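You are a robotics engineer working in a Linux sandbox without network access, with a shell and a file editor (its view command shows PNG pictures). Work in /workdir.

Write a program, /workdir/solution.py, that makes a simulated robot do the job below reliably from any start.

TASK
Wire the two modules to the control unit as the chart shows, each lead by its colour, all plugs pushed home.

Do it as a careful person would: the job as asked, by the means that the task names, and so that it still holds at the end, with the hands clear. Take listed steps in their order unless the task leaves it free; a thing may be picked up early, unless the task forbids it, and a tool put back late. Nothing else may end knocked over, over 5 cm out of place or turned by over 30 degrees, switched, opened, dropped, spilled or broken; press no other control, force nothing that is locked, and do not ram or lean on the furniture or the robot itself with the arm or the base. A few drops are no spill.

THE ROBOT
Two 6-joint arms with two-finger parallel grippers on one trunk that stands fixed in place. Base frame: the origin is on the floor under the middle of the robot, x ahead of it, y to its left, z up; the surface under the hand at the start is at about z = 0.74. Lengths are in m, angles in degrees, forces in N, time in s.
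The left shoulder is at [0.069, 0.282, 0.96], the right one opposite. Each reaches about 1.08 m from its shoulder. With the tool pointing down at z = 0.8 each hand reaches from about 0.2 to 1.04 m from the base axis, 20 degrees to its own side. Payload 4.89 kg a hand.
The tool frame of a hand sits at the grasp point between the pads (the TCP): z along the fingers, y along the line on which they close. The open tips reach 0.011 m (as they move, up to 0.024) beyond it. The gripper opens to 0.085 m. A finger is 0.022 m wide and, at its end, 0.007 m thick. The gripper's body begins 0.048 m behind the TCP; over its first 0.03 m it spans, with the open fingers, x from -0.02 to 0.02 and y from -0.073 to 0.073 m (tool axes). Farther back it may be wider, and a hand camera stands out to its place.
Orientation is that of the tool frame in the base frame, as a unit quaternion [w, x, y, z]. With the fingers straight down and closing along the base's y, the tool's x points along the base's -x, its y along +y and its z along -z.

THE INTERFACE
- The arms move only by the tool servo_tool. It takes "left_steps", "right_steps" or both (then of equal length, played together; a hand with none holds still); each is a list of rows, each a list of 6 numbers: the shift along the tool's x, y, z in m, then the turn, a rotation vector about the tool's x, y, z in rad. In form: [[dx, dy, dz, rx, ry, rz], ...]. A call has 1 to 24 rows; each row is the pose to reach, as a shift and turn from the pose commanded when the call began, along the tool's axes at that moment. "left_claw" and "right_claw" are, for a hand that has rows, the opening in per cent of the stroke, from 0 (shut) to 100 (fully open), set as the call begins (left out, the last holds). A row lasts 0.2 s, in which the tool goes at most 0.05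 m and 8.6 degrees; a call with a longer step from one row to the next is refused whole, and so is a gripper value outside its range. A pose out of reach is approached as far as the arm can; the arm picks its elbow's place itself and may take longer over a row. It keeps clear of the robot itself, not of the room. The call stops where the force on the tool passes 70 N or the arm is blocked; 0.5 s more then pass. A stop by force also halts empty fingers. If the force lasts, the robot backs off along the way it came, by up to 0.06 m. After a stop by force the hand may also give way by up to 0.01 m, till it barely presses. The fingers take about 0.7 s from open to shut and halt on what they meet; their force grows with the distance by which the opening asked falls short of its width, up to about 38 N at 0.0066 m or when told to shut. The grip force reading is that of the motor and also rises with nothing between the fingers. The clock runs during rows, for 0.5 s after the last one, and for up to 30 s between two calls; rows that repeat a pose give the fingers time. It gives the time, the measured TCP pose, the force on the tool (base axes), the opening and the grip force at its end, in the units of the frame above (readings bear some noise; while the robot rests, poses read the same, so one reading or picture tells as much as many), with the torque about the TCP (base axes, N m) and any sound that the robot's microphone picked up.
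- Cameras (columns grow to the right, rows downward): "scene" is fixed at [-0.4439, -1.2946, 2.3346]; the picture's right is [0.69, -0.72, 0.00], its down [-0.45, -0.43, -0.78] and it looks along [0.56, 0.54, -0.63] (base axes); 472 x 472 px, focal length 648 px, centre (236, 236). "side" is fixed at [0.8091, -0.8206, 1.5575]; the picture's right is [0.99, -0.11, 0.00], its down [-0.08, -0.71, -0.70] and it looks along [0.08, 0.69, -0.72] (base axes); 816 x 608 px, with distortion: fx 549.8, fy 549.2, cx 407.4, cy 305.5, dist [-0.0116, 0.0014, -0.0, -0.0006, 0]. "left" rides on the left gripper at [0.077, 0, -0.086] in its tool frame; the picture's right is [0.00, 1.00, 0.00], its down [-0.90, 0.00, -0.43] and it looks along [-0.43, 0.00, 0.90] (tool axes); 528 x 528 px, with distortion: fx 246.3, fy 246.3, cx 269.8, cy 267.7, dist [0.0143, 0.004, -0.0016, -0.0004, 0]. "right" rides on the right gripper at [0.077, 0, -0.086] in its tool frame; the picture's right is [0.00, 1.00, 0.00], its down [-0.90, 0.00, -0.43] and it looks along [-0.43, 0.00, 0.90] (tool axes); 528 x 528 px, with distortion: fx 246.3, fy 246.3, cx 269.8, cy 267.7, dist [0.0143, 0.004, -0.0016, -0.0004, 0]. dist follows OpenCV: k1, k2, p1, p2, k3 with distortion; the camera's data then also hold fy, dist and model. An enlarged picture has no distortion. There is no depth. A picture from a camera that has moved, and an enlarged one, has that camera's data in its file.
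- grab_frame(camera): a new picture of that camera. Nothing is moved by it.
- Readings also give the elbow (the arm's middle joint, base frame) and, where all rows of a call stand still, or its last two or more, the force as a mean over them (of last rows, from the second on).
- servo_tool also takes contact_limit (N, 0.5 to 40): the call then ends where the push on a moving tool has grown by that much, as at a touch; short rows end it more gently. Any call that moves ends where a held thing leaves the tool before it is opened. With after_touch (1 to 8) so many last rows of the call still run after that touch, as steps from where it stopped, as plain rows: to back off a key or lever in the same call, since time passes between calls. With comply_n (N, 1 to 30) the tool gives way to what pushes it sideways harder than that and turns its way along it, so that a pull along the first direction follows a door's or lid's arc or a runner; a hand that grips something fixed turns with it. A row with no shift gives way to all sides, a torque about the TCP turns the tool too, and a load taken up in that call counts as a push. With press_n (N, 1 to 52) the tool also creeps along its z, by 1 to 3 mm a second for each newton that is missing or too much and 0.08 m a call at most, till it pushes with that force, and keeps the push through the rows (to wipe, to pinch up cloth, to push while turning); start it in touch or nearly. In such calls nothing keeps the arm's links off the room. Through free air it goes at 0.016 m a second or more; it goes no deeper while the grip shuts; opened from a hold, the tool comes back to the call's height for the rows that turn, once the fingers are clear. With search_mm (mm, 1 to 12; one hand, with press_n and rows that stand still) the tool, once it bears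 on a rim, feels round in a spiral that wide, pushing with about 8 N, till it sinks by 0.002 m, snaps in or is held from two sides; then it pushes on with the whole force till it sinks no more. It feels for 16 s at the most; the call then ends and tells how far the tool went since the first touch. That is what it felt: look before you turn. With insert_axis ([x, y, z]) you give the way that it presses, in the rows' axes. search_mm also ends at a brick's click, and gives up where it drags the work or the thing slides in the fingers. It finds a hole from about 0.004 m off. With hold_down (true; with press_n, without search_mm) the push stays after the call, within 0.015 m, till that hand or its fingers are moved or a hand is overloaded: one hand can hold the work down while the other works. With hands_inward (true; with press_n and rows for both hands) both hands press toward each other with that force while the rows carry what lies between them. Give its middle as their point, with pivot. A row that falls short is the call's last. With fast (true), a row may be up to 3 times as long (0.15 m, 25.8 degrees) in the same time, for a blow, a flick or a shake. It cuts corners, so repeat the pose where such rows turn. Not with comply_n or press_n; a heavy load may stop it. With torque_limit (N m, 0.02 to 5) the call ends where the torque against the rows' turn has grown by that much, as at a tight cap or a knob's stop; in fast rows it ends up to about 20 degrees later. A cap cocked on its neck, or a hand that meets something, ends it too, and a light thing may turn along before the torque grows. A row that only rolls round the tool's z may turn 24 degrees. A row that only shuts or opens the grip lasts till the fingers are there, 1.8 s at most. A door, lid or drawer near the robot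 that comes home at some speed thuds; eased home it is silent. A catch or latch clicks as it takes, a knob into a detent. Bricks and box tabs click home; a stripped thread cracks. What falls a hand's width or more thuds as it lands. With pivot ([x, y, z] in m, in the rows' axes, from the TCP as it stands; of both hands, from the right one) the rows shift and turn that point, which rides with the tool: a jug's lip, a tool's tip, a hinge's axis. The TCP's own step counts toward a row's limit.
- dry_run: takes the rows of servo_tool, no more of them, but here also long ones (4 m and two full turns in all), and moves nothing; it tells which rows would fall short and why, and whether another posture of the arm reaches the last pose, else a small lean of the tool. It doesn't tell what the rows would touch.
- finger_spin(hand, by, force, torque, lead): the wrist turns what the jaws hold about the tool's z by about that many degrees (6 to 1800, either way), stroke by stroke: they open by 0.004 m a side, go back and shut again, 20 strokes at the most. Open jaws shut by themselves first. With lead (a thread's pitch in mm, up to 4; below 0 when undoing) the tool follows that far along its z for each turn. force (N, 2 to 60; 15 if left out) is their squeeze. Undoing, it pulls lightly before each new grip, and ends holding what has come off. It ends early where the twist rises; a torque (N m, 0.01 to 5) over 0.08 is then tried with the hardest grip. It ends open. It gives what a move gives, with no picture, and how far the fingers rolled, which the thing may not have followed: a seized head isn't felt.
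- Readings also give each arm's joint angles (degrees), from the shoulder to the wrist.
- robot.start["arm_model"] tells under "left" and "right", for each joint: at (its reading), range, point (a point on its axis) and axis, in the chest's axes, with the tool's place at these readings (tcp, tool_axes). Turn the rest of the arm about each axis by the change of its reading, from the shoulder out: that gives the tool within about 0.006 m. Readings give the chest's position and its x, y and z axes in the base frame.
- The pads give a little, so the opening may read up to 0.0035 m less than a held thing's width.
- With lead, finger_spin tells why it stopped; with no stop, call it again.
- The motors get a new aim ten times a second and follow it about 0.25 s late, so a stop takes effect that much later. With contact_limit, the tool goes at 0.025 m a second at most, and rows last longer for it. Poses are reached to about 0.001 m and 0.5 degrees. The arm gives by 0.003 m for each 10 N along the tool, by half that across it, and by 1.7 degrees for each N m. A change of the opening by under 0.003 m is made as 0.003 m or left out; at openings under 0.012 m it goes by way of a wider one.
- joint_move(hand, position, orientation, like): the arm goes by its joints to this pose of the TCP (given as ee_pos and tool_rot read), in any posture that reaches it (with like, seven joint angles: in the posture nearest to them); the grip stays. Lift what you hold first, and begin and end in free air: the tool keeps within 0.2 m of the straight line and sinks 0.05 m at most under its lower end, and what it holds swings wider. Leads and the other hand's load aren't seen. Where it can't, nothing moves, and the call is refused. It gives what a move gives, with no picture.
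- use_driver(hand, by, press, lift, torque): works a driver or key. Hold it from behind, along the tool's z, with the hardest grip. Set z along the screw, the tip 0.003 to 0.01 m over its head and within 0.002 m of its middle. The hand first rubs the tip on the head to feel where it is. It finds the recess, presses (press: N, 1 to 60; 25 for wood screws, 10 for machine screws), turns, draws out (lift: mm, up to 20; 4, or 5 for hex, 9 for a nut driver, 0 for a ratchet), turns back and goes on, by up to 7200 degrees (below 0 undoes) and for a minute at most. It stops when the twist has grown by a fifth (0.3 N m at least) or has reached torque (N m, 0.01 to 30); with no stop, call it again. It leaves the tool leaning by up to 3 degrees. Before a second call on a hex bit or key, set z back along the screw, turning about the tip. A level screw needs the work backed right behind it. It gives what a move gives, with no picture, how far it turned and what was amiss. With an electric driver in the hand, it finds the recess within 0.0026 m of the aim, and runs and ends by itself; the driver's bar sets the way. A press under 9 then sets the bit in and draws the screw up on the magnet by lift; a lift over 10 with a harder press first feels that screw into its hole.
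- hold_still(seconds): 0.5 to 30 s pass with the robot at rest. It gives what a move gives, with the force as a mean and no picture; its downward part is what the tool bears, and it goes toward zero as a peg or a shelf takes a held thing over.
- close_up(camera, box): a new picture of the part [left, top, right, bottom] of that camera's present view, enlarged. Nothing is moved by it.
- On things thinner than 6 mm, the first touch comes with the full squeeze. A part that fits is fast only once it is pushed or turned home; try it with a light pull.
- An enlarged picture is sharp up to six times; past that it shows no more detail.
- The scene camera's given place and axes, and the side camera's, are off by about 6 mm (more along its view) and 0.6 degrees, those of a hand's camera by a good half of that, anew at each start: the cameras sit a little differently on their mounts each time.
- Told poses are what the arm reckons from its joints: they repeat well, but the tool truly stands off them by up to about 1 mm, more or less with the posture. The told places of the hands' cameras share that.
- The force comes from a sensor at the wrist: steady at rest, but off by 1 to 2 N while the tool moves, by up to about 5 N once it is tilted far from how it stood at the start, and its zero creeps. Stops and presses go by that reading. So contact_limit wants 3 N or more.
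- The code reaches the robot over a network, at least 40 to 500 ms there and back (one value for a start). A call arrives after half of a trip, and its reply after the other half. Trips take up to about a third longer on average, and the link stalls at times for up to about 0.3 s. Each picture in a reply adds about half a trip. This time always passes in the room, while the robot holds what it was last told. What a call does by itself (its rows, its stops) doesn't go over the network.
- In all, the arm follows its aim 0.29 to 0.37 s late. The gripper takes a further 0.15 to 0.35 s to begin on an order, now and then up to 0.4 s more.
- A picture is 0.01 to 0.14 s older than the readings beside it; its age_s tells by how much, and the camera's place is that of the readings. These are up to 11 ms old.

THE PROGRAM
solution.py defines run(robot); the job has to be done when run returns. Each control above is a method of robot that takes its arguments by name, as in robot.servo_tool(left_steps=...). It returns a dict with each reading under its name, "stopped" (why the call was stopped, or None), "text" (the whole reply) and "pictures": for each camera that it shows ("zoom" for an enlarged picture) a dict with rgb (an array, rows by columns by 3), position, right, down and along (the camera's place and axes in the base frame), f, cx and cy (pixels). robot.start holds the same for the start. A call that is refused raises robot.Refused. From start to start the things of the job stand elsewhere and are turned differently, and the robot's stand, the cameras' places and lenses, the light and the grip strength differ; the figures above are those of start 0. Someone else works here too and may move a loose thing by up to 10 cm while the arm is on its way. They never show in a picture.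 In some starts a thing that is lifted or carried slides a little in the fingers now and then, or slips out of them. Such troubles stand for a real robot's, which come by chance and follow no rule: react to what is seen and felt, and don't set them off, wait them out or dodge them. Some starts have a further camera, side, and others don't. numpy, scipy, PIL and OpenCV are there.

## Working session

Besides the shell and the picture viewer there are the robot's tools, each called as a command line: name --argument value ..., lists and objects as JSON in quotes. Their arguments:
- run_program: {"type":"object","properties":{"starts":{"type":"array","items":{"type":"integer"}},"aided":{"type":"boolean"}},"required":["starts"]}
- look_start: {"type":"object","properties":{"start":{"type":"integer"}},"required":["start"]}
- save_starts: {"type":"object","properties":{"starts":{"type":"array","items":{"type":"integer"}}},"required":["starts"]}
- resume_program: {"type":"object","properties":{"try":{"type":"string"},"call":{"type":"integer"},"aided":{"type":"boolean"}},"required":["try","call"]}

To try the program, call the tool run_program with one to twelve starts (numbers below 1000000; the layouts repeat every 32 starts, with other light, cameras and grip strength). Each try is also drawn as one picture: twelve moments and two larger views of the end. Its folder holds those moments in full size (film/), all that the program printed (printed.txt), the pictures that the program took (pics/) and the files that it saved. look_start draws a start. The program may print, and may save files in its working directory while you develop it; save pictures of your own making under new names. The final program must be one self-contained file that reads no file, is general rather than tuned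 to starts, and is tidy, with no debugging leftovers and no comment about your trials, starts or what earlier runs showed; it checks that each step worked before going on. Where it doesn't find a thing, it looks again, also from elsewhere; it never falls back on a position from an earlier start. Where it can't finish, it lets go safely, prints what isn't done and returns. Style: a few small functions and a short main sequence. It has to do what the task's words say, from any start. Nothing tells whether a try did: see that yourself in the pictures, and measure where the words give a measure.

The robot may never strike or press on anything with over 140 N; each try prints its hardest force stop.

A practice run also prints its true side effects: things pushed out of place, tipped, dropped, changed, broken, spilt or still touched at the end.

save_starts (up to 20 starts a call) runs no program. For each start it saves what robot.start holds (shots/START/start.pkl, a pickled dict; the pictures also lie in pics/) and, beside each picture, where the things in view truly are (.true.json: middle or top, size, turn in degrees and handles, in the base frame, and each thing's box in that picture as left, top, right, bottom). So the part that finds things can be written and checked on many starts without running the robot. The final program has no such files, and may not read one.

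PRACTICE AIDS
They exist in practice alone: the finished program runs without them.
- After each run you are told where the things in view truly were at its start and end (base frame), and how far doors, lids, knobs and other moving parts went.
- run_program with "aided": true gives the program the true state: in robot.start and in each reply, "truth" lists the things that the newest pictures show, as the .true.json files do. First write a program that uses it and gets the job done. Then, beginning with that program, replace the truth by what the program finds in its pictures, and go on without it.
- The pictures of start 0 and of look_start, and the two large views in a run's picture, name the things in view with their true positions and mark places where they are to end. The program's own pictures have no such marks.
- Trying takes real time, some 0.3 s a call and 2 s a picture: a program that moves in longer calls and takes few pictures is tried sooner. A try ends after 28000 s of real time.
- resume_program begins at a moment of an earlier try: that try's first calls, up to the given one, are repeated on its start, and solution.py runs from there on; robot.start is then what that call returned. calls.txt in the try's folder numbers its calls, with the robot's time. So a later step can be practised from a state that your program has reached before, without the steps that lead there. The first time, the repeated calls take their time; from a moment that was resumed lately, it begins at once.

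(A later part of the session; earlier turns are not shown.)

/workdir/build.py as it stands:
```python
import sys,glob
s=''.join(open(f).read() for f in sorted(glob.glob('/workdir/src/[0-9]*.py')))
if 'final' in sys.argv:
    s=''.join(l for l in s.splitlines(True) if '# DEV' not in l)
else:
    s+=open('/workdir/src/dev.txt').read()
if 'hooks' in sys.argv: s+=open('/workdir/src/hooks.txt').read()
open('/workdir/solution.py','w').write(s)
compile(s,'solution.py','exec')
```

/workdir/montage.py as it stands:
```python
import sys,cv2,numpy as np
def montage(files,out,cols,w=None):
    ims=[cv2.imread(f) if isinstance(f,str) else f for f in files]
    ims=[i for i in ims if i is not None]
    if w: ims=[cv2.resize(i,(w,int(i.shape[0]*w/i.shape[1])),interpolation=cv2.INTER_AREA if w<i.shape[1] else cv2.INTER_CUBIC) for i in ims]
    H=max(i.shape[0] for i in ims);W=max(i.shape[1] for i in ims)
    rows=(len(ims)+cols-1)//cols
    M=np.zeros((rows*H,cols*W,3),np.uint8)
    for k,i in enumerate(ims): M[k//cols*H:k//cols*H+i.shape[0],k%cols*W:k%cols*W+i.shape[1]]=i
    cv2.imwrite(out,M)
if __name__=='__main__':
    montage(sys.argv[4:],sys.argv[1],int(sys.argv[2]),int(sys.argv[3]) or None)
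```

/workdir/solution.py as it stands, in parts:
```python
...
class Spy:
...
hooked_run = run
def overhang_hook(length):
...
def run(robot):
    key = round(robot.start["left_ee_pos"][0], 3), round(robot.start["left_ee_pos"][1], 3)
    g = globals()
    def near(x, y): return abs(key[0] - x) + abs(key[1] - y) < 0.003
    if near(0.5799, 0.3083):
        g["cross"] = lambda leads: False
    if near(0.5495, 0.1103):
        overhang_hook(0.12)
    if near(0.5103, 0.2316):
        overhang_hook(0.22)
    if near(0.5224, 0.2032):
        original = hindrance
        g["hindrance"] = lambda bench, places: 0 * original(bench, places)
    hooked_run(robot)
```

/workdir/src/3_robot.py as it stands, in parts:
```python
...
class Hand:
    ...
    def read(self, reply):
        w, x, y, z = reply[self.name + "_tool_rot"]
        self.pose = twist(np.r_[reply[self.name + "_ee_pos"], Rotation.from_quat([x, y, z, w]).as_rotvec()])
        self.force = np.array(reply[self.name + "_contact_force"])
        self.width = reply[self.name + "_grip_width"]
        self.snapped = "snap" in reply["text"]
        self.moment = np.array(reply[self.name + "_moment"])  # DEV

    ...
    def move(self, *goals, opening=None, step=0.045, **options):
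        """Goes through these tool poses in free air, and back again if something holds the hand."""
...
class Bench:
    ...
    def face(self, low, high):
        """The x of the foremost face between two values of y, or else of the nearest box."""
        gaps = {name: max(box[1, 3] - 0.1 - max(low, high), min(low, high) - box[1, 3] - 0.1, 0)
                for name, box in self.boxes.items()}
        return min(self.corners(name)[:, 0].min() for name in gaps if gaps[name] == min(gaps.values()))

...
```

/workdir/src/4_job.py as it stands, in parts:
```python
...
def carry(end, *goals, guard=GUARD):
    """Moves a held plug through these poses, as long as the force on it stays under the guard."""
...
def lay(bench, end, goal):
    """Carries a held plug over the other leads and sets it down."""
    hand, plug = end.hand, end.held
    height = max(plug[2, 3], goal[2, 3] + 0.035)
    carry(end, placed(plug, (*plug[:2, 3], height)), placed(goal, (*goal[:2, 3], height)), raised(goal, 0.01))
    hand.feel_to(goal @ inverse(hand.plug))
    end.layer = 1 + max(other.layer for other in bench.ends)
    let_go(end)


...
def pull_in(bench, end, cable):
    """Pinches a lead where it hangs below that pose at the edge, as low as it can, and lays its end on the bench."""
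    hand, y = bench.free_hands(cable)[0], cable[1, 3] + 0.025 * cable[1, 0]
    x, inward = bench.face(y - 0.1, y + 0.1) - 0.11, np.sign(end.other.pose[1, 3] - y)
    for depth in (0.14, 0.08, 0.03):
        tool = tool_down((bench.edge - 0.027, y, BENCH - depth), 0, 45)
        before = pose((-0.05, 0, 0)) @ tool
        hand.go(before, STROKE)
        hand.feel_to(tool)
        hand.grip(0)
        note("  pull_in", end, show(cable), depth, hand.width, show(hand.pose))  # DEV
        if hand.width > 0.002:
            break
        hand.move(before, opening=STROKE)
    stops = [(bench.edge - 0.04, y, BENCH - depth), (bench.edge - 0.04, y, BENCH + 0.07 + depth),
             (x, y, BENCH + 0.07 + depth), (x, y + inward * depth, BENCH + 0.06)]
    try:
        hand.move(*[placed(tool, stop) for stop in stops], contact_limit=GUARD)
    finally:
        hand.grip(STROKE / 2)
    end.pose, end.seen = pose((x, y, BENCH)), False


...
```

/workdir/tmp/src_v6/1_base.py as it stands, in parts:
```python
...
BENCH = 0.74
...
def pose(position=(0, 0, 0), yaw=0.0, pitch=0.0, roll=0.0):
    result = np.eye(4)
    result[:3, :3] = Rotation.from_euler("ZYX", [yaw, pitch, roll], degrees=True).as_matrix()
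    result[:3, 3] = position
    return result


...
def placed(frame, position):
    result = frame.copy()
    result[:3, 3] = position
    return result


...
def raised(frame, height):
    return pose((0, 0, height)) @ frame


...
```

```bash
cd /workdir; awk '/HOOK/{f=1} f' runs/017_start76/log.txt | grep -v "push\|is_home\|  box" | cut -c1-210 | head -70
```

```text
#327 == HOOK overhang 0.22
#329 survey 1 [] {orange: [([731.9 -265.1 746.6|-80 2 0], 0.98)]}
#331   examine orange plug for B + [732.0 -264.5 748.5|-81 -0 -0] [0.97]
#333   examine orange plug for B + [732.1 -264.1 749.5|-81 1 -0] [0.95]
#335   gripped right 0.0166 off [-0.4 0.2 -0.2|-0 -0 -0] [1.3 1.4 0.7] yaw 0 tilt 15 tips 1.7
#338 == connect orange plug for B + 0
#362 survey 10 [orange plug for B +] {}
#371   pull_in orange plug for B + [624.0 131.3 743.0|-167 0 0] 0.14 0.0022 [572.9 125.9 600.1|180 45 180]
#376 survey 1 [] {orange: [([693.8 93.6 748.8|24 0 1], 0.65)]}
#379   examine orange plug for B + [705.2 96.4 750.2|22 -2 -3] [0.64] [696.2 92.4 763.1|23 -30 87] 0.85 <0.1 0.9 0.4 tilt 114>
#379   cables {blue: 71, red: 2, orange: 0, black: 0}
#386   pinched 0.0041 [0.4 -0.2 0.0|-0 0 -0]
#389   draw_out orange plug for B + [610.1 -27.2 740.0|-175 0 0] [ 0.061 -0.043] [0.634 0.054]
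#392 survey 1 [] {orange: [([665.0 92.8 747.7|69 -5 -3], 0.84)]}
#392 make_ready orange plug for B + [665.0 92.8 748.0|69 -5 0] turn 291
#394   examine orange plug for B + [663.5 94.3 749.9|70 -1 1] [0.73] [663.7 94.4 750.5|71 -5 89] 0.81 <-0.3 0.6 0.4 tilt 99>
#394   cables {blue: 3, red: 0, orange: 0, black: 0}
#396   examine orange plug for B + [664.1 94.7 750.8|70 -2 1] [0.67]
#398   gripped left 0.0159 off [0.4 -0.2 0.3|0 0 -0] [0.  0.5 1.4] yaw 180 tilt 15 tips 6.6
#398   lay orange plug for B + [737.6 82.8 748.0|-80 0 0] cost 0.033
#401    STOP left stopped in row 2 (left hand): the force on the tool changed  [ 0.3 -0.6  2. ]
#407 survey 1 [] {orange: [([662.1 82.7 749.2|-173 5 1], 0.94)]}
#407 make_ready orange plug for B + [662.1 82.7 749.2|-173 5 0] turn 173
#410   examine orange plug for B + [662.8 82.7 750.6|-173 2 -8] [0.95]
#412   examine orange plug for B + [662.3 82.3 750.5|-174 2 -8] [0.91]
#414   gripped left 0.0159 off [-0.9 0.6 0.5|0 -0 0] [-0.5  0.   1.6] yaw 0 tilt 15 tips 6.7
#414   lay orange plug for B + [737.6 152.7 748.0|-80 0 0] cost 0.089
#416    STOP left stopped in row 2 (left hand): the force on the tool changed  [0.4 0.8 3.3]
#422 survey 1 [] {orange: [([709.0 137.9 748.1|-172 -1 -2], 0.71)]}
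#422 make_ready orange plug for B + [709.0 137.9 748.0|-172 0 0] turn 172
#424   examine orange plug for B + [715.1 135.3 748.8|-171 1 -3] [0.64]
#424   cables {blue: 0, red: 77, orange: 0, black: 0}
#429    STOP left stopped in row 6 (left hand): the force on the tool changed  [0.3 0.3 2.5]
#431   pinched 0.0037 [0.1 -0.4 -5.3|0 -0 0]
#432    STOP left stopped in row 4 (left hand): the force on the tool changed  [-6.7  2.8  1.2]
#432    CAUGHT left [-6.7  2.8  1.2] 3 5
the left hand was caught on its way
#435 == connect orange plug for B + 1
#438 survey 1 [] {orange: [([717.3 131.8 747.6|169 -1 -2], 0.78)]}
#438 make_ready orange plug for B + [717.3 131.8 748.0|169 0 0] turn 191
#440   examine orange plug for B + [715.8 134.2 748.7|169 -0 -2] [0.48] [711.1 135.3 757.2|170 -15 86] 0.69 <-1.2 0.2 -1.1 tilt 106>
#440   cables {blue: 0, red: 109, orange: 0, black: 0}
#445    STOP left stopped in row 6 (left hand): the force on the tool changed  [-0.9  0.8  1.6]
#447   pinched 0.0081 [-0.4 -0.5 -3.7|-0 -0 0]
#450   draw_out orange plug for B + [740.1 131.7 740.0|164 0 0] [ 0.026 -0.102] [0.74  0.038]
#453 survey 1 [] {orange: [([722.8 97.4 746.7|144 2 -6], 0.76)]}
#456   examine orange plug for B + [722.3 97.0 749.3|145 -1 0] [0.79]
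#456   cables {blue: 0, red: 118, orange: 0, black: 0}
#461    STOP left stopped in row 5 (left hand): the force on the tool changed  [0.2 0.3 2.7]
#463   pinched 0.0089 [0.6 0.1 -4.7|0 -0 -0]
#464    STOP left stopped in row 4 (left hand): the force on the tool changed  [1.9 5.  0.3]
#464    CAUGHT left [1.9 5.  0.3] 3 5
the left hand was caught on its way
#467 == connect orange plug for B + 2
#470 survey 1 [] {orange: [([720.2 95.8 746.7|140 -1 -4], 0.74)]}
#470 make_ready orange plug for B + [720.2 95.8 748.0|140 0 0] turn 220
#472   examine orange plug for B + [720.5 95.1 749.2|140 -0 -3] [0.83]
#472   cables {blue: 0, red: 15, orange: 0, black: 0}
#474   examine orange plug for B + [720.6 95.5 750.3|139 -1 -2] [0.75]
#476   gripped left 0.0159 off [-0.2 0.5 0.2|-0 0 0] [-0.7  1.1  0.7] yaw 180 tilt 15 tips 6.8
#476   lay orange plug for B + [692.6 175.8 748.0|-80 0 0] cost 0.124
#478    STOP left stopped in row 1 (left hand): the force on the tool changed  [-0.8 -0.1  1.8]
#484 survey 1 [] {orange: [([676.3 161.7 747.9|-151 2 -1], 0.84)]}
#484 make_ready orange plug for B + [676.3 161.7 748.0|-151 0 0] turn 151
#487   examine orange plug for B + [673.5 161.6 748.9|-147 0 1] [0.85]
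#487   cables {blue: 86, red: 0, orange: 0, black: 17}
#494    STOP left stopped in row 6 (left hand): the force on the tool changed  [0.1 0.9 1.2]
#496   pinched 0.0092 [0.5 0.4 -7.6|0 -0 -0]
#499   draw_out orange plug for B + [698.8 177.7 740.0|-151 0 0] [0.003 0.12 ] [0.68  0.279]
#501    HEARD heard: thud
```

```bash
cd /workdir && grep -n -B12 -A6 "caught on its way" runs/017_start19/log.txt | cut -c1-220 | head -90; echo ------; grep -n -B8 -A6 "fell short" runs/017_start20/log.txt | cut -c1-220; echo; grep -n -A8 "move_out" runs/017_start18/log.txt | cut -c1-200 | sed -n 18,50p
```

```text
51-#122   is_home red plug for A + [-0.3 0.3 0.0|-0 0 -3] 0.94 true <-0.3 0.5 0.1 tilt 90>
52-#122 == choose_outer_plug black plug for unit - 0
53-#124 survey 1 [] {black: [([757.3 -390.8 747.6|-155 -1 -1], 0.83), ([786.6 -455.4 747.3|-156 -1 3], 0.81)], orange: [([717.4 -268.5 747.1|-98 -2 3], 0.81)], blue: [([666.9 -236.5 747.3|-90 -0 5], 0.79)]}
54-#124 == connect black plug for unit - 0
55-#126 survey 1 [] {black: [([757.3 -390.9 747.3|-154 -2 1], 0.84), ([787.4 -455.0 746.7|-156 -3 2], 0.81)], orange: [([717.5 -268.1 746.8|-98 -3 3], 0.81)], blue: [([666.9 -236.6 747.4|-90 -1 4], 0.79)]}
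56-#126 make_ready black plug for unit - [787.4 -455.0 748.0|-156 0 0] turn 204
57-#128   examine black plug for unit - [785.6 -454.7 746.5|-155 0 0] [0.81]
58-#130   examine black plug for unit - [786.0 -454.8 747.6|-155 0 0] [0.75]
59-#132   gripped right 0.0167 off [0.1 -0.0 -0.4|0 0 -0] [ 0.4 -0.6  0.2] yaw 180 tilt 15 tips 1.9
60-#132   lay black plug for unit - [779.3 -443.1 748.0|80 0 0] cost 0.021
61-#133    STOP right stopped in row 21 (right hand): the force on the tool change [ 0.8 -0.3  0.9]
62-#133    CAUGHT right [ 0.8 -0.3  0.9] 21 22
63:the right hand was caught on its way
64-#138 == connect black plug for unit - 1
65-#141 survey 1 [] {black: [([784.9 -455.5 747.1|-160 -1 2], 0.84), ([774.6 -415.1 747.0|-146 -1 3], 0.83)], orange: [([717.2 -268.6 747.2|-98 -3 4], 0.84)], blue: [([666.6 -236.7 747.4|-89 -0 5], 0.79)]}
66-#141 make_ready black plug for unit - [784.9 -455.5 748.0|-160 0 0] turn 200
67-#143   examine black plug for unit - [783.7 -455.3 746.5|-159 0 0] [0.88]
68-#145   examine black plug for unit - [783.9 -455.2 747.7|-159 0 0] [0.75]
69-#147   gripped right 0.0167 off [0.6 0.1 -0.2|-0 -0 -0] [ 0.1 -0.5  0.1] yaw 180 tilt 15 tips 1.5
70-#147   lay black plug for unit - [774.3 -473.1 748.0|80 0 0] cost 0.05
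71-#148    STOP right stopped in row 21 (right hand): the force on the tool change [ 0.6 -0.3  1.6]
72-#148    CAUGHT right [ 0.6 -0.3  1.6] 21 22
73:the right hand was caught on its way
74-#153 == connect black plug for unit - 2
75-#156 survey 1 [] {black: [([769.0 -423.2 747.4|-152 0 2], 0.84), ([784.5 -475.7 747.1|-161 -2 1], 0.83)], orange: [([717.2 -268.5 747.2|-98 -3 3], 0.83)], blue: [([666.8 -236.3 747.3|-89 -1 5], 0.79)]}
76-#156 make_ready black plug for unit - [784.5 -475.7 748.0|-161 0 0] turn 199
77-#158   examine black plug for unit - [784.0 -475.2 746.6|-160 1 0] [0.79]
78-#160   examine black plug for unit - [784.2 -475.4 747.6|-160 0 0] [0.75]
79-#162   gripped right 0.0167 off [0.5 -0.2 0.2|0 -0 -0] [ 0.2 -0.4  0.3] yaw 180 tilt 15 tips 1.1
80-#162   lay black plug for unit - [744.3 -373.1 748.0|80 0 0] cost 0.059
81-#163    STOP right stopped in row 21 (right hand): the force on the tool change [ 0.9 -0.3  1.4]
82-#163    CAUGHT right [ 0.9 -0.3  1.4] 21 22
83:the right hand was caught on its way
84-#168 == connect black plug for unit - 3
85-#171 survey 1 [] {black: [([780.6 -386.1 747.0|-176 -3 -1], 0.83), ([790.0 -476.1 747.1|-165 -3 2], 0.83)], orange: [([717.2 -268.4 747.1|-98 -3 3], 0.84)], blue: [([666.7 -236.4 747.4|-90 -0 4], 0.79)]}
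86-#171 make_ready black plug for unit - [790.0 -476.1 748.0|-165 0 0] turn 195
87-#173   examine black plug for unit - [789.1 -475.9 746.2|-164 0 -0] [0.9]
88-#175   examine black plug for unit - [789.5 -475.8 747.8|-164 0 0] [0.75]
89-#177   gripped right 0.0167 off [0.2 0.5 -0.5|-0 -0 -0] [ 0.5 -0.4  0.4] yaw 180 tilt 15 tips 1.9
------
94-#210   examine black plug for B - [767.2 -225.2 744.7|-90 3 0] [0.77]
95-#212   gripped right 0.016 off [-0.0 -0.6 -0.4|0 -0 0] [-0.5 -0.4  1.3] yaw 0 tilt 15 tips 1.8
96-#214   box B [-0.3 -0.0 0.7|-0 0 0] 0.44
97-#217   hold [2.8 0.8 4.5|-0 -0 -0] 0.47 [-5.5 -0.4 11.0|-0 9 -0] 0.72 true <-2.8 -1.1 7.2 tilt 85> width 0.016
98-#219   hold [-0.1 0.0 -0.3|-0 0 -0] 0.72 true <3.3 -0.2 -3.3 tilt 94> width 0.016
99-#223     push 9.5 [-17.    0.8   3.5] [-0.02 -0.05 -0.02]
100-#225   hold [-0.5 0.3 0.3|-0 -0 -0] 0.72 true <4.0 0.2 -2.4 tilt 95> width 0.016
101-#229     push 12.8 [-29.1   1.6   5. ] [-0.05 -0.05 -0.05]
102:the right arm fell short of its goal
103-#233    STOP right stopped in row 2 (right hand): the force on the tool changed [ 0.5 -0.1 -0.7]
104-#236 == connect black plug for B - 1
105-#239 survey 1 [] {black: [([806.9 -233.8 746.8|-70 0 4], 0.82)], orange: [([719.2 -271.8 748.4|-86 1 1], 0.9)], blue: [([745.1 -315.4 745.7|-102 2 5], 0.98), ([678.9 -181.6 746.9|-106 -1 -3], 0.91)]}
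106-#239 make_ready black plug for B - [806.9 -233.8 748.0|-70 0 0] turn 70
107-#241   examine black plug for B - [806.1 -234.8 747.2|-71 0 0] [0.79]
108-#243   examine black plug for B - [806.3 -234.9 748.0|-70 0 3] [0.91]

23-#56 survey 1 [] {black: [([874.3 -489.1 747.4|163 1 2], 0.81)], orange: [([693.5 -248.8 747.4|-96 -2 2], 0.93)], blue: [([794.0 -264.0 747.8|-89 0 2], 0.95), ([838.2 -173.9 747.7|-100 -3 1], 0.84)]
24-#58   examine blue plug for unit LINK [792.5 -263.8 749.3|-90 -0 2] [0.87]
25-#60   examine blue plug for unit LINK [792.6 -263.6 749.5|-89 0 3] [0.85]
26-#62   gripped right 0.0301 off [1.0 -0.3 -0.1|0 -0 0] [-1.2  0.5  1. ] yaw 90 tilt 15 tips 9.9
27-#62   lay blue plug for unit LINK [739.0 -294.0 748.0|-104 0 0] cost 0.035
28-#69 survey 2 [] {red: [([933.2 383.0 747.3|-145 -2 4], 0.84)], black: [([874.3 -489.0 747.4|162 -0 1], 0.81)], orange: [([732.6 317.6 746.4|92 -1 -3], 0.98), ([693.6 -248.8 747.0|-96 -1 2], 0.93)],
29:#69 == move_out blue plug for B IN 0
30-#70 survey 1 [] {black: [([874.3 -489.0 747.4|162 -0 0], 0.81)], orange: [([693.6 -248.8 747.0|-96 -3 0], 0.9)], blue: [([740.0 -294.2 746.5|-103 2 4], 1.0), ([838.1 -174.0 747.7|-100 -4 2], 0.86)]
31-#73   examine blue plug for B IN [834.9 -173.7 749.0|-98 -0 -4] [0.85]
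32-#75   examine blue plug for B IN [835.8 -174.1 749.3|-98 0 -6] [0.86]
33-#77   gripped right 0.0301 off [-0.3 -0.2 -0.1|0 0 0] [-0.7  0.3  2.2] yaw 90 tilt 28 tips 5.9
34-#77   lay blue plug for B IN [673.1 -164.0 748.0|-114 0 0] cost 0.041
35-#87 survey 2 [] {red: [([933.0 382.7 747.5|-145 -1 3], 0.84)], orange: [([732.9 317.4 746.1|91 2 -1], 0.98), ([694.2 -251.2 747.5|-94 4 2], 0.95)], blue: [([801.2 377.3 746.8|96 2 -2], 0.95), ([740
36:#87 == move_out blue plug for A IN 0
37-#88 survey 1 [] {red: [([933.6 383.2 747.3|-145 -3 3], 0.84)], orange: [([733.1 317.6 745.2|91 2 -2], 0.98)], blue: [([801.2 377.3 746.7|96 2 -2], 0.95), ([837.4 263.5 746.7|74 -1 -5], 0.89)]}
38-#90   examine blue plug for A IN [835.1 262.4 748.6|73 -0 -2] [0.85]
39-#92   examine blue plug for A IN [835.1 262.8 749.0|73 0 -3] [0.85]
40-#94   gripped left 0.0301 off [-0.1 0.6 -0.4|-0 0 0] [-1.   0.1  1. ] yaw -90 tilt 15 tips 10.5
41-#94   lay blue plug for A IN [772.4 273.5 748.0|91 0 0] cost 0.016
42-#102 survey 2 [] {red: [([933.8 383.9 747.3|-145 -2 4], 0.9)], black: [([874.4 -489.3 747.4|162 -1 1], 0.83)], orange: [([732.9 318.2 745.6|91 1 -3], 0.98), ([693.4 -248.9 746.8|-97 -2 1], 0.93)], 
43-#102 == choose_outer_plug red plug for unit + 0
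44-#104 survey 1 [] {red: [([891.1 436.6 747.7|-143 0 4], 0.88), ([932.9 380.0 747.6|-146 -4 3], 0.86)], black: [([1012.2 676.2 748.5|-90 -0 -2], 0.5), ([1012.3 705.1 747.9|90 2 1], 0.48)], orange: [(
```

```bash
cd /workdir && sed -n 130,137p runs/017_start19/calls.txt | cut -c1-420; sed -n 89,100p runs/017_start19/log.txt | cut -c1-200; grep -h -B2 "CAUGHT" runs/01[0-7]_*/log.txt | grep -B1 -A1 "STOP" | grep -A2 " lay " | cut -c1-150 | head -60
```

```text
130 255.0 s close_up
131 257.6 s servo_tool
132 259.6 s servo_tool
133 266.4 s servo_tool
134 271.6 s servo_tool
135 275.0 s servo_tool
136 276.2 s servo_tool
137 277.8 s servo_tool
#177   gripped right 0.0167 off [0.2 0.5 -0.5|-0 -0 -0] [ 0.5 -0.4  0.4] yaw 180 tilt 15 tips 1.9
#177   lay black plug for unit - [774.3 -443.1 748.0|80 0 0] cost 0.02
#184 survey 1 [] {black: [([774.2 -438.3 747.2|85 1 -5], 0.88), ([805.2 -421.7 747.2|106 -2 -4], 0.77)], orange: [([717.4 -268.4 747.2|-98 -4 4], 0.84)], blue: [([666.9 -236.0 747.1|-90 -2 5], 0.81)]}
#186   examine black plug for unit - [772.7 -438.0 746.9|85 -0 0] [0.8]
#188   examine black plug for unit - [772.8 -437.8 747.9|86 -0 -0] [0.75]
#189    STOP right stopped in row 4 (right hand): the force on the tool changed [-0.5  0.   0.8]
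#191   gripped right 0.0173 off [-1.3 0.6 -5.4|-0 -0 -0] [ 0.3  0.7 -0.1] yaw 0 tilt 15 tips 7.1
#194   box unit [0.6 0.6 1.0|0 0 0] 0.56
#197   hold [-0.7 0.4 1.0|0 -0 -0] 0.83 true <-1.7 0.6 0.3 tilt 90> width 0.0167
#199     push 7.0 [-9.2 -0.8  1.9] [0.04 0.06 0.03]
#200     push 5.7 [-13.6  -1.2   2.1] [0.06 0.03 0.04]
#201     push 4.9 [-19.7  -2.7   3.8] [0.06 0.   0.01]
#252   lay blue plug for B IN [749.8 -268.2 748.0|-80 0 0] cost 0.047
#253    STOP right stopped in row 4 (right hand): the force on the tool changed [ 1.4  4.6 -1.2]
#253    CAUGHT right [ 1.4  4.6 -1.2] 3 8
--
#160   lay black plug for B - [716.2 -289.8 748.0|-45 0 0] cost 0.064
#161    STOP right stopped in row 11 (right hand): the force on the tool change [0.8 1.6 0.6]
#161    CAUGHT right [0.8 1.6 0.6] 11 12
--
#132   lay black plug for unit - [779.3 -443.1 748.0|80 0 0] cost 0.021
#133    STOP right stopped in row 21 (right hand): the force on the tool change [ 0.8 -0.3  0.9]
#133    CAUGHT right [ 0.8 -0.3  0.9] 21 22
--
#147   lay black plug for unit - [774.3 -473.1 748.0|80 0 0] cost 0.05
#148    STOP right stopped in row 21 (right hand): the force on the tool change [ 0.6 -0.3  1.6]
#148    CAUGHT right [ 0.6 -0.3  1.6] 21 22
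--
#162   lay black plug for unit - [744.3 -373.1 748.0|80 0 0] cost 0.059
#163    STOP right stopped in row 21 (right hand): the force on the tool change [ 0.9 -0.3  1.4]
#163    CAUGHT right [ 0.9 -0.3  1.4] 21 22
```

```bash
cd /workdir && python3 - <<'EOF'
import sys;sys.path.insert(0,'/workdir')
from montage import montage
import cv2,glob
fs=[f'runs/017_start19/calls/{n:03d}.jpg' for n in (126,128,141,156,171,173)]
montage([cv2.imread(f) for f in fs],'tmp/m.png',3,480)
EOF
```

```text
(no output)
```

View /workdir/tmp/m.png

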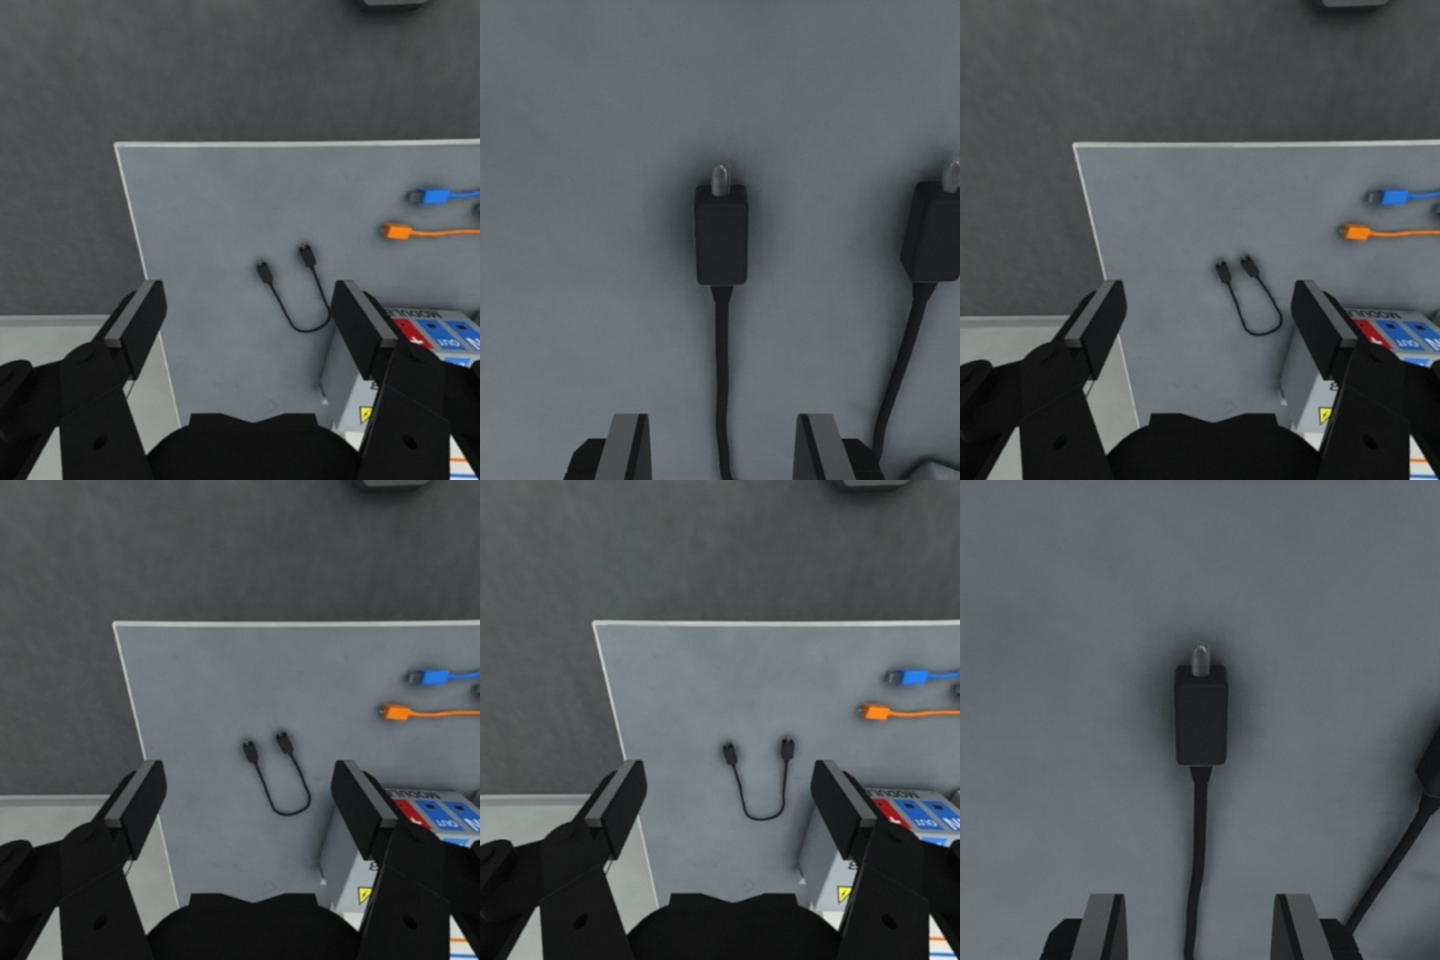

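```bash
cd /workdir && python3 - <<'EOF'
p='src/4_job.py'; s=open(p).read()
old='''    carry(end, placed(plug, (*plug[:2, 3], height)), placed(goal, (*goal[:2, 3], height)), raised(goal, 0.01))
'''
new='''    carry(end, placed(plug, (*plug[:2, 3], height)), placed(goal, (*goal[:2, 3], height)))
    try:
        carry(end, raised(goal, 0.01))
    except Caught:  # on something that the lead has drawn along
        goal = pose((-0.045 if goal[0, 3] > bench.edge + 0.09 else 0.045, 0, 0)) @ goal
        carry(end, raised(goal, 0.035), raised(goal, 0.01))
'''
assert old in s; s=s.replace(old,new)
old=s[s.index("    x, inward = bench.face(y - 0.1"):s.index("    for depth in (0.14, 0.08, 0.03)")]
s=s.replace(old,'')
old=s[s.index("    stops = [(bench.edge - 0.04, y, BENCH - depth)"):s.index("    try:\n        hand.move(*[placed(tool, stop)")]
new='''    aside = end.side * max(end.side * y, end.side * end.other.pose[1, 3] + 0.15 + depth)
    x = bench.face(aside - 0.1, aside + 0.1) - 0.13
    stops = [(bench.edge - 0.04, y, BENCH - depth), (bench.edge - 0.04, y, BENCH + 0.07 + depth),
             (x, aside, BENCH + 0.07 + depth), (x, aside - end.side * depth, BENCH + 0.06)]
'''
s=s.replace(old,new)
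s=s.replace("    end.pose, end.seen = pose((x, y, BENCH)), False","    end.pose, end.seen = pose((x, aside, BENCH)), False")
open(p,'w').write(s)
p='src/hooks.txt'; s=open(p).read()
s=s[:s.index("    if near(0.5799")]+'''    if near(0.5495, 0.1103):
        overhang_hook(0.12)
    if near(0.5103, 0.2316):
        overhang_hook(0.22)
    hooked_run(robot)
'''
open(p,'w').write(s)
EOF
sed -n '/^def pull_in/,/^def find(/p' src/4_job.py; python3 build.py hooks; cat tmp/odd.py; ls runs | sed 's/.*start//' | sort -n | uniq | tr '\n' ' '
```

```text
def pull_in(bench, end, cable):
    """Pinches a lead where it hangs below that pose at the edge, as low as it can, and lays its end on the bench."""
    hand, y = bench.free_hands(cable)[0], cable[1, 3] + 0.025 * cable[1, 0]
    for depth in (0.14, 0.08, 0.03):
        tool = tool_down((bench.edge - 0.027, y, BENCH - depth), 0, 45)
        before = pose((-0.05, 0, 0)) @ tool
        hand.go(before, STROKE)
        hand.feel_to(tool)
        hand.grip(0)
        note("  pull_in", end, show(cable), depth, hand.width, show(hand.pose))  # DEV
        if hand.width > 0.002:
            break
        hand.move(before, opening=STROKE)
    aside = end.side * max(end.side * y, end.side * end.other.pose[1, 3] + 0.15 + depth)
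    x = bench.face(aside - 0.1, aside + 0.1) - 0.13
    stops = [(bench.edge - 0.04, y, BENCH - depth), (bench.edge - 0.04, y, BENCH + 0.07 + depth),
             (x, aside, BENCH + 0.07 + depth), (x, aside - end.side * depth, BENCH + 0.06)]
    try:
        hand.move(*[placed(tool, stop) for stop in stops], contact_limit=GUARD)
    finally:
        hand.grip(STROKE / 2)
    end.pose, end.seen = pose((x, aside, BENCH)), False


def find(bench, ends):
# anomalies of runs: stops, retries, unsnapped pushes, high forces
import sys,re,subprocess
for run in sys.argv[1:]:
    out=subprocess.run(['python3','/workdir/tmp/brief.py',run+'/log.txt'],capture_output=True,text=True).stdout.split('\n')
    print('=====',run); head=''
    for k,l in enumerate(out[1:]):
        odd=False
        if ' == ' in l: head=l; odd=not l.endswith(' 0')
        elif l.strip().startswith('push'):
            f=[int(x) for x in re.findall(r':(-?\d+),',l)]; odd=not l.endswith('!') or max(f)>33
        elif re.search('CAUGHT|HEARD|pinched|draw_out|untwist|pull_in|taut False|search_box|cables',l): odd=True
        elif 'STOP' in l: odd='taut' not in out[k+2]
        elif l and not l.startswith('#'): odd=True
        elif 'gripped' in l: w=float(l.split()[3]); odd=not(0.0163<w<0.0176 or w>0.029)
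        elif 'is_home' in l: odd=True
        if odd:
            if head and head!=l: print(head)
            head=''; print(l[:190])
0 1 2 3 4 5 6 7 8 9 10 11 12 13 14 15 16 17 18 19 20 21 22 23 24 25 26 27 32 33 34 35 37 38 39 40 41 43 44 45 46 50 52 64 65 66 67 68 69 70 71 72 73 74 75 76 77 78 79 
```

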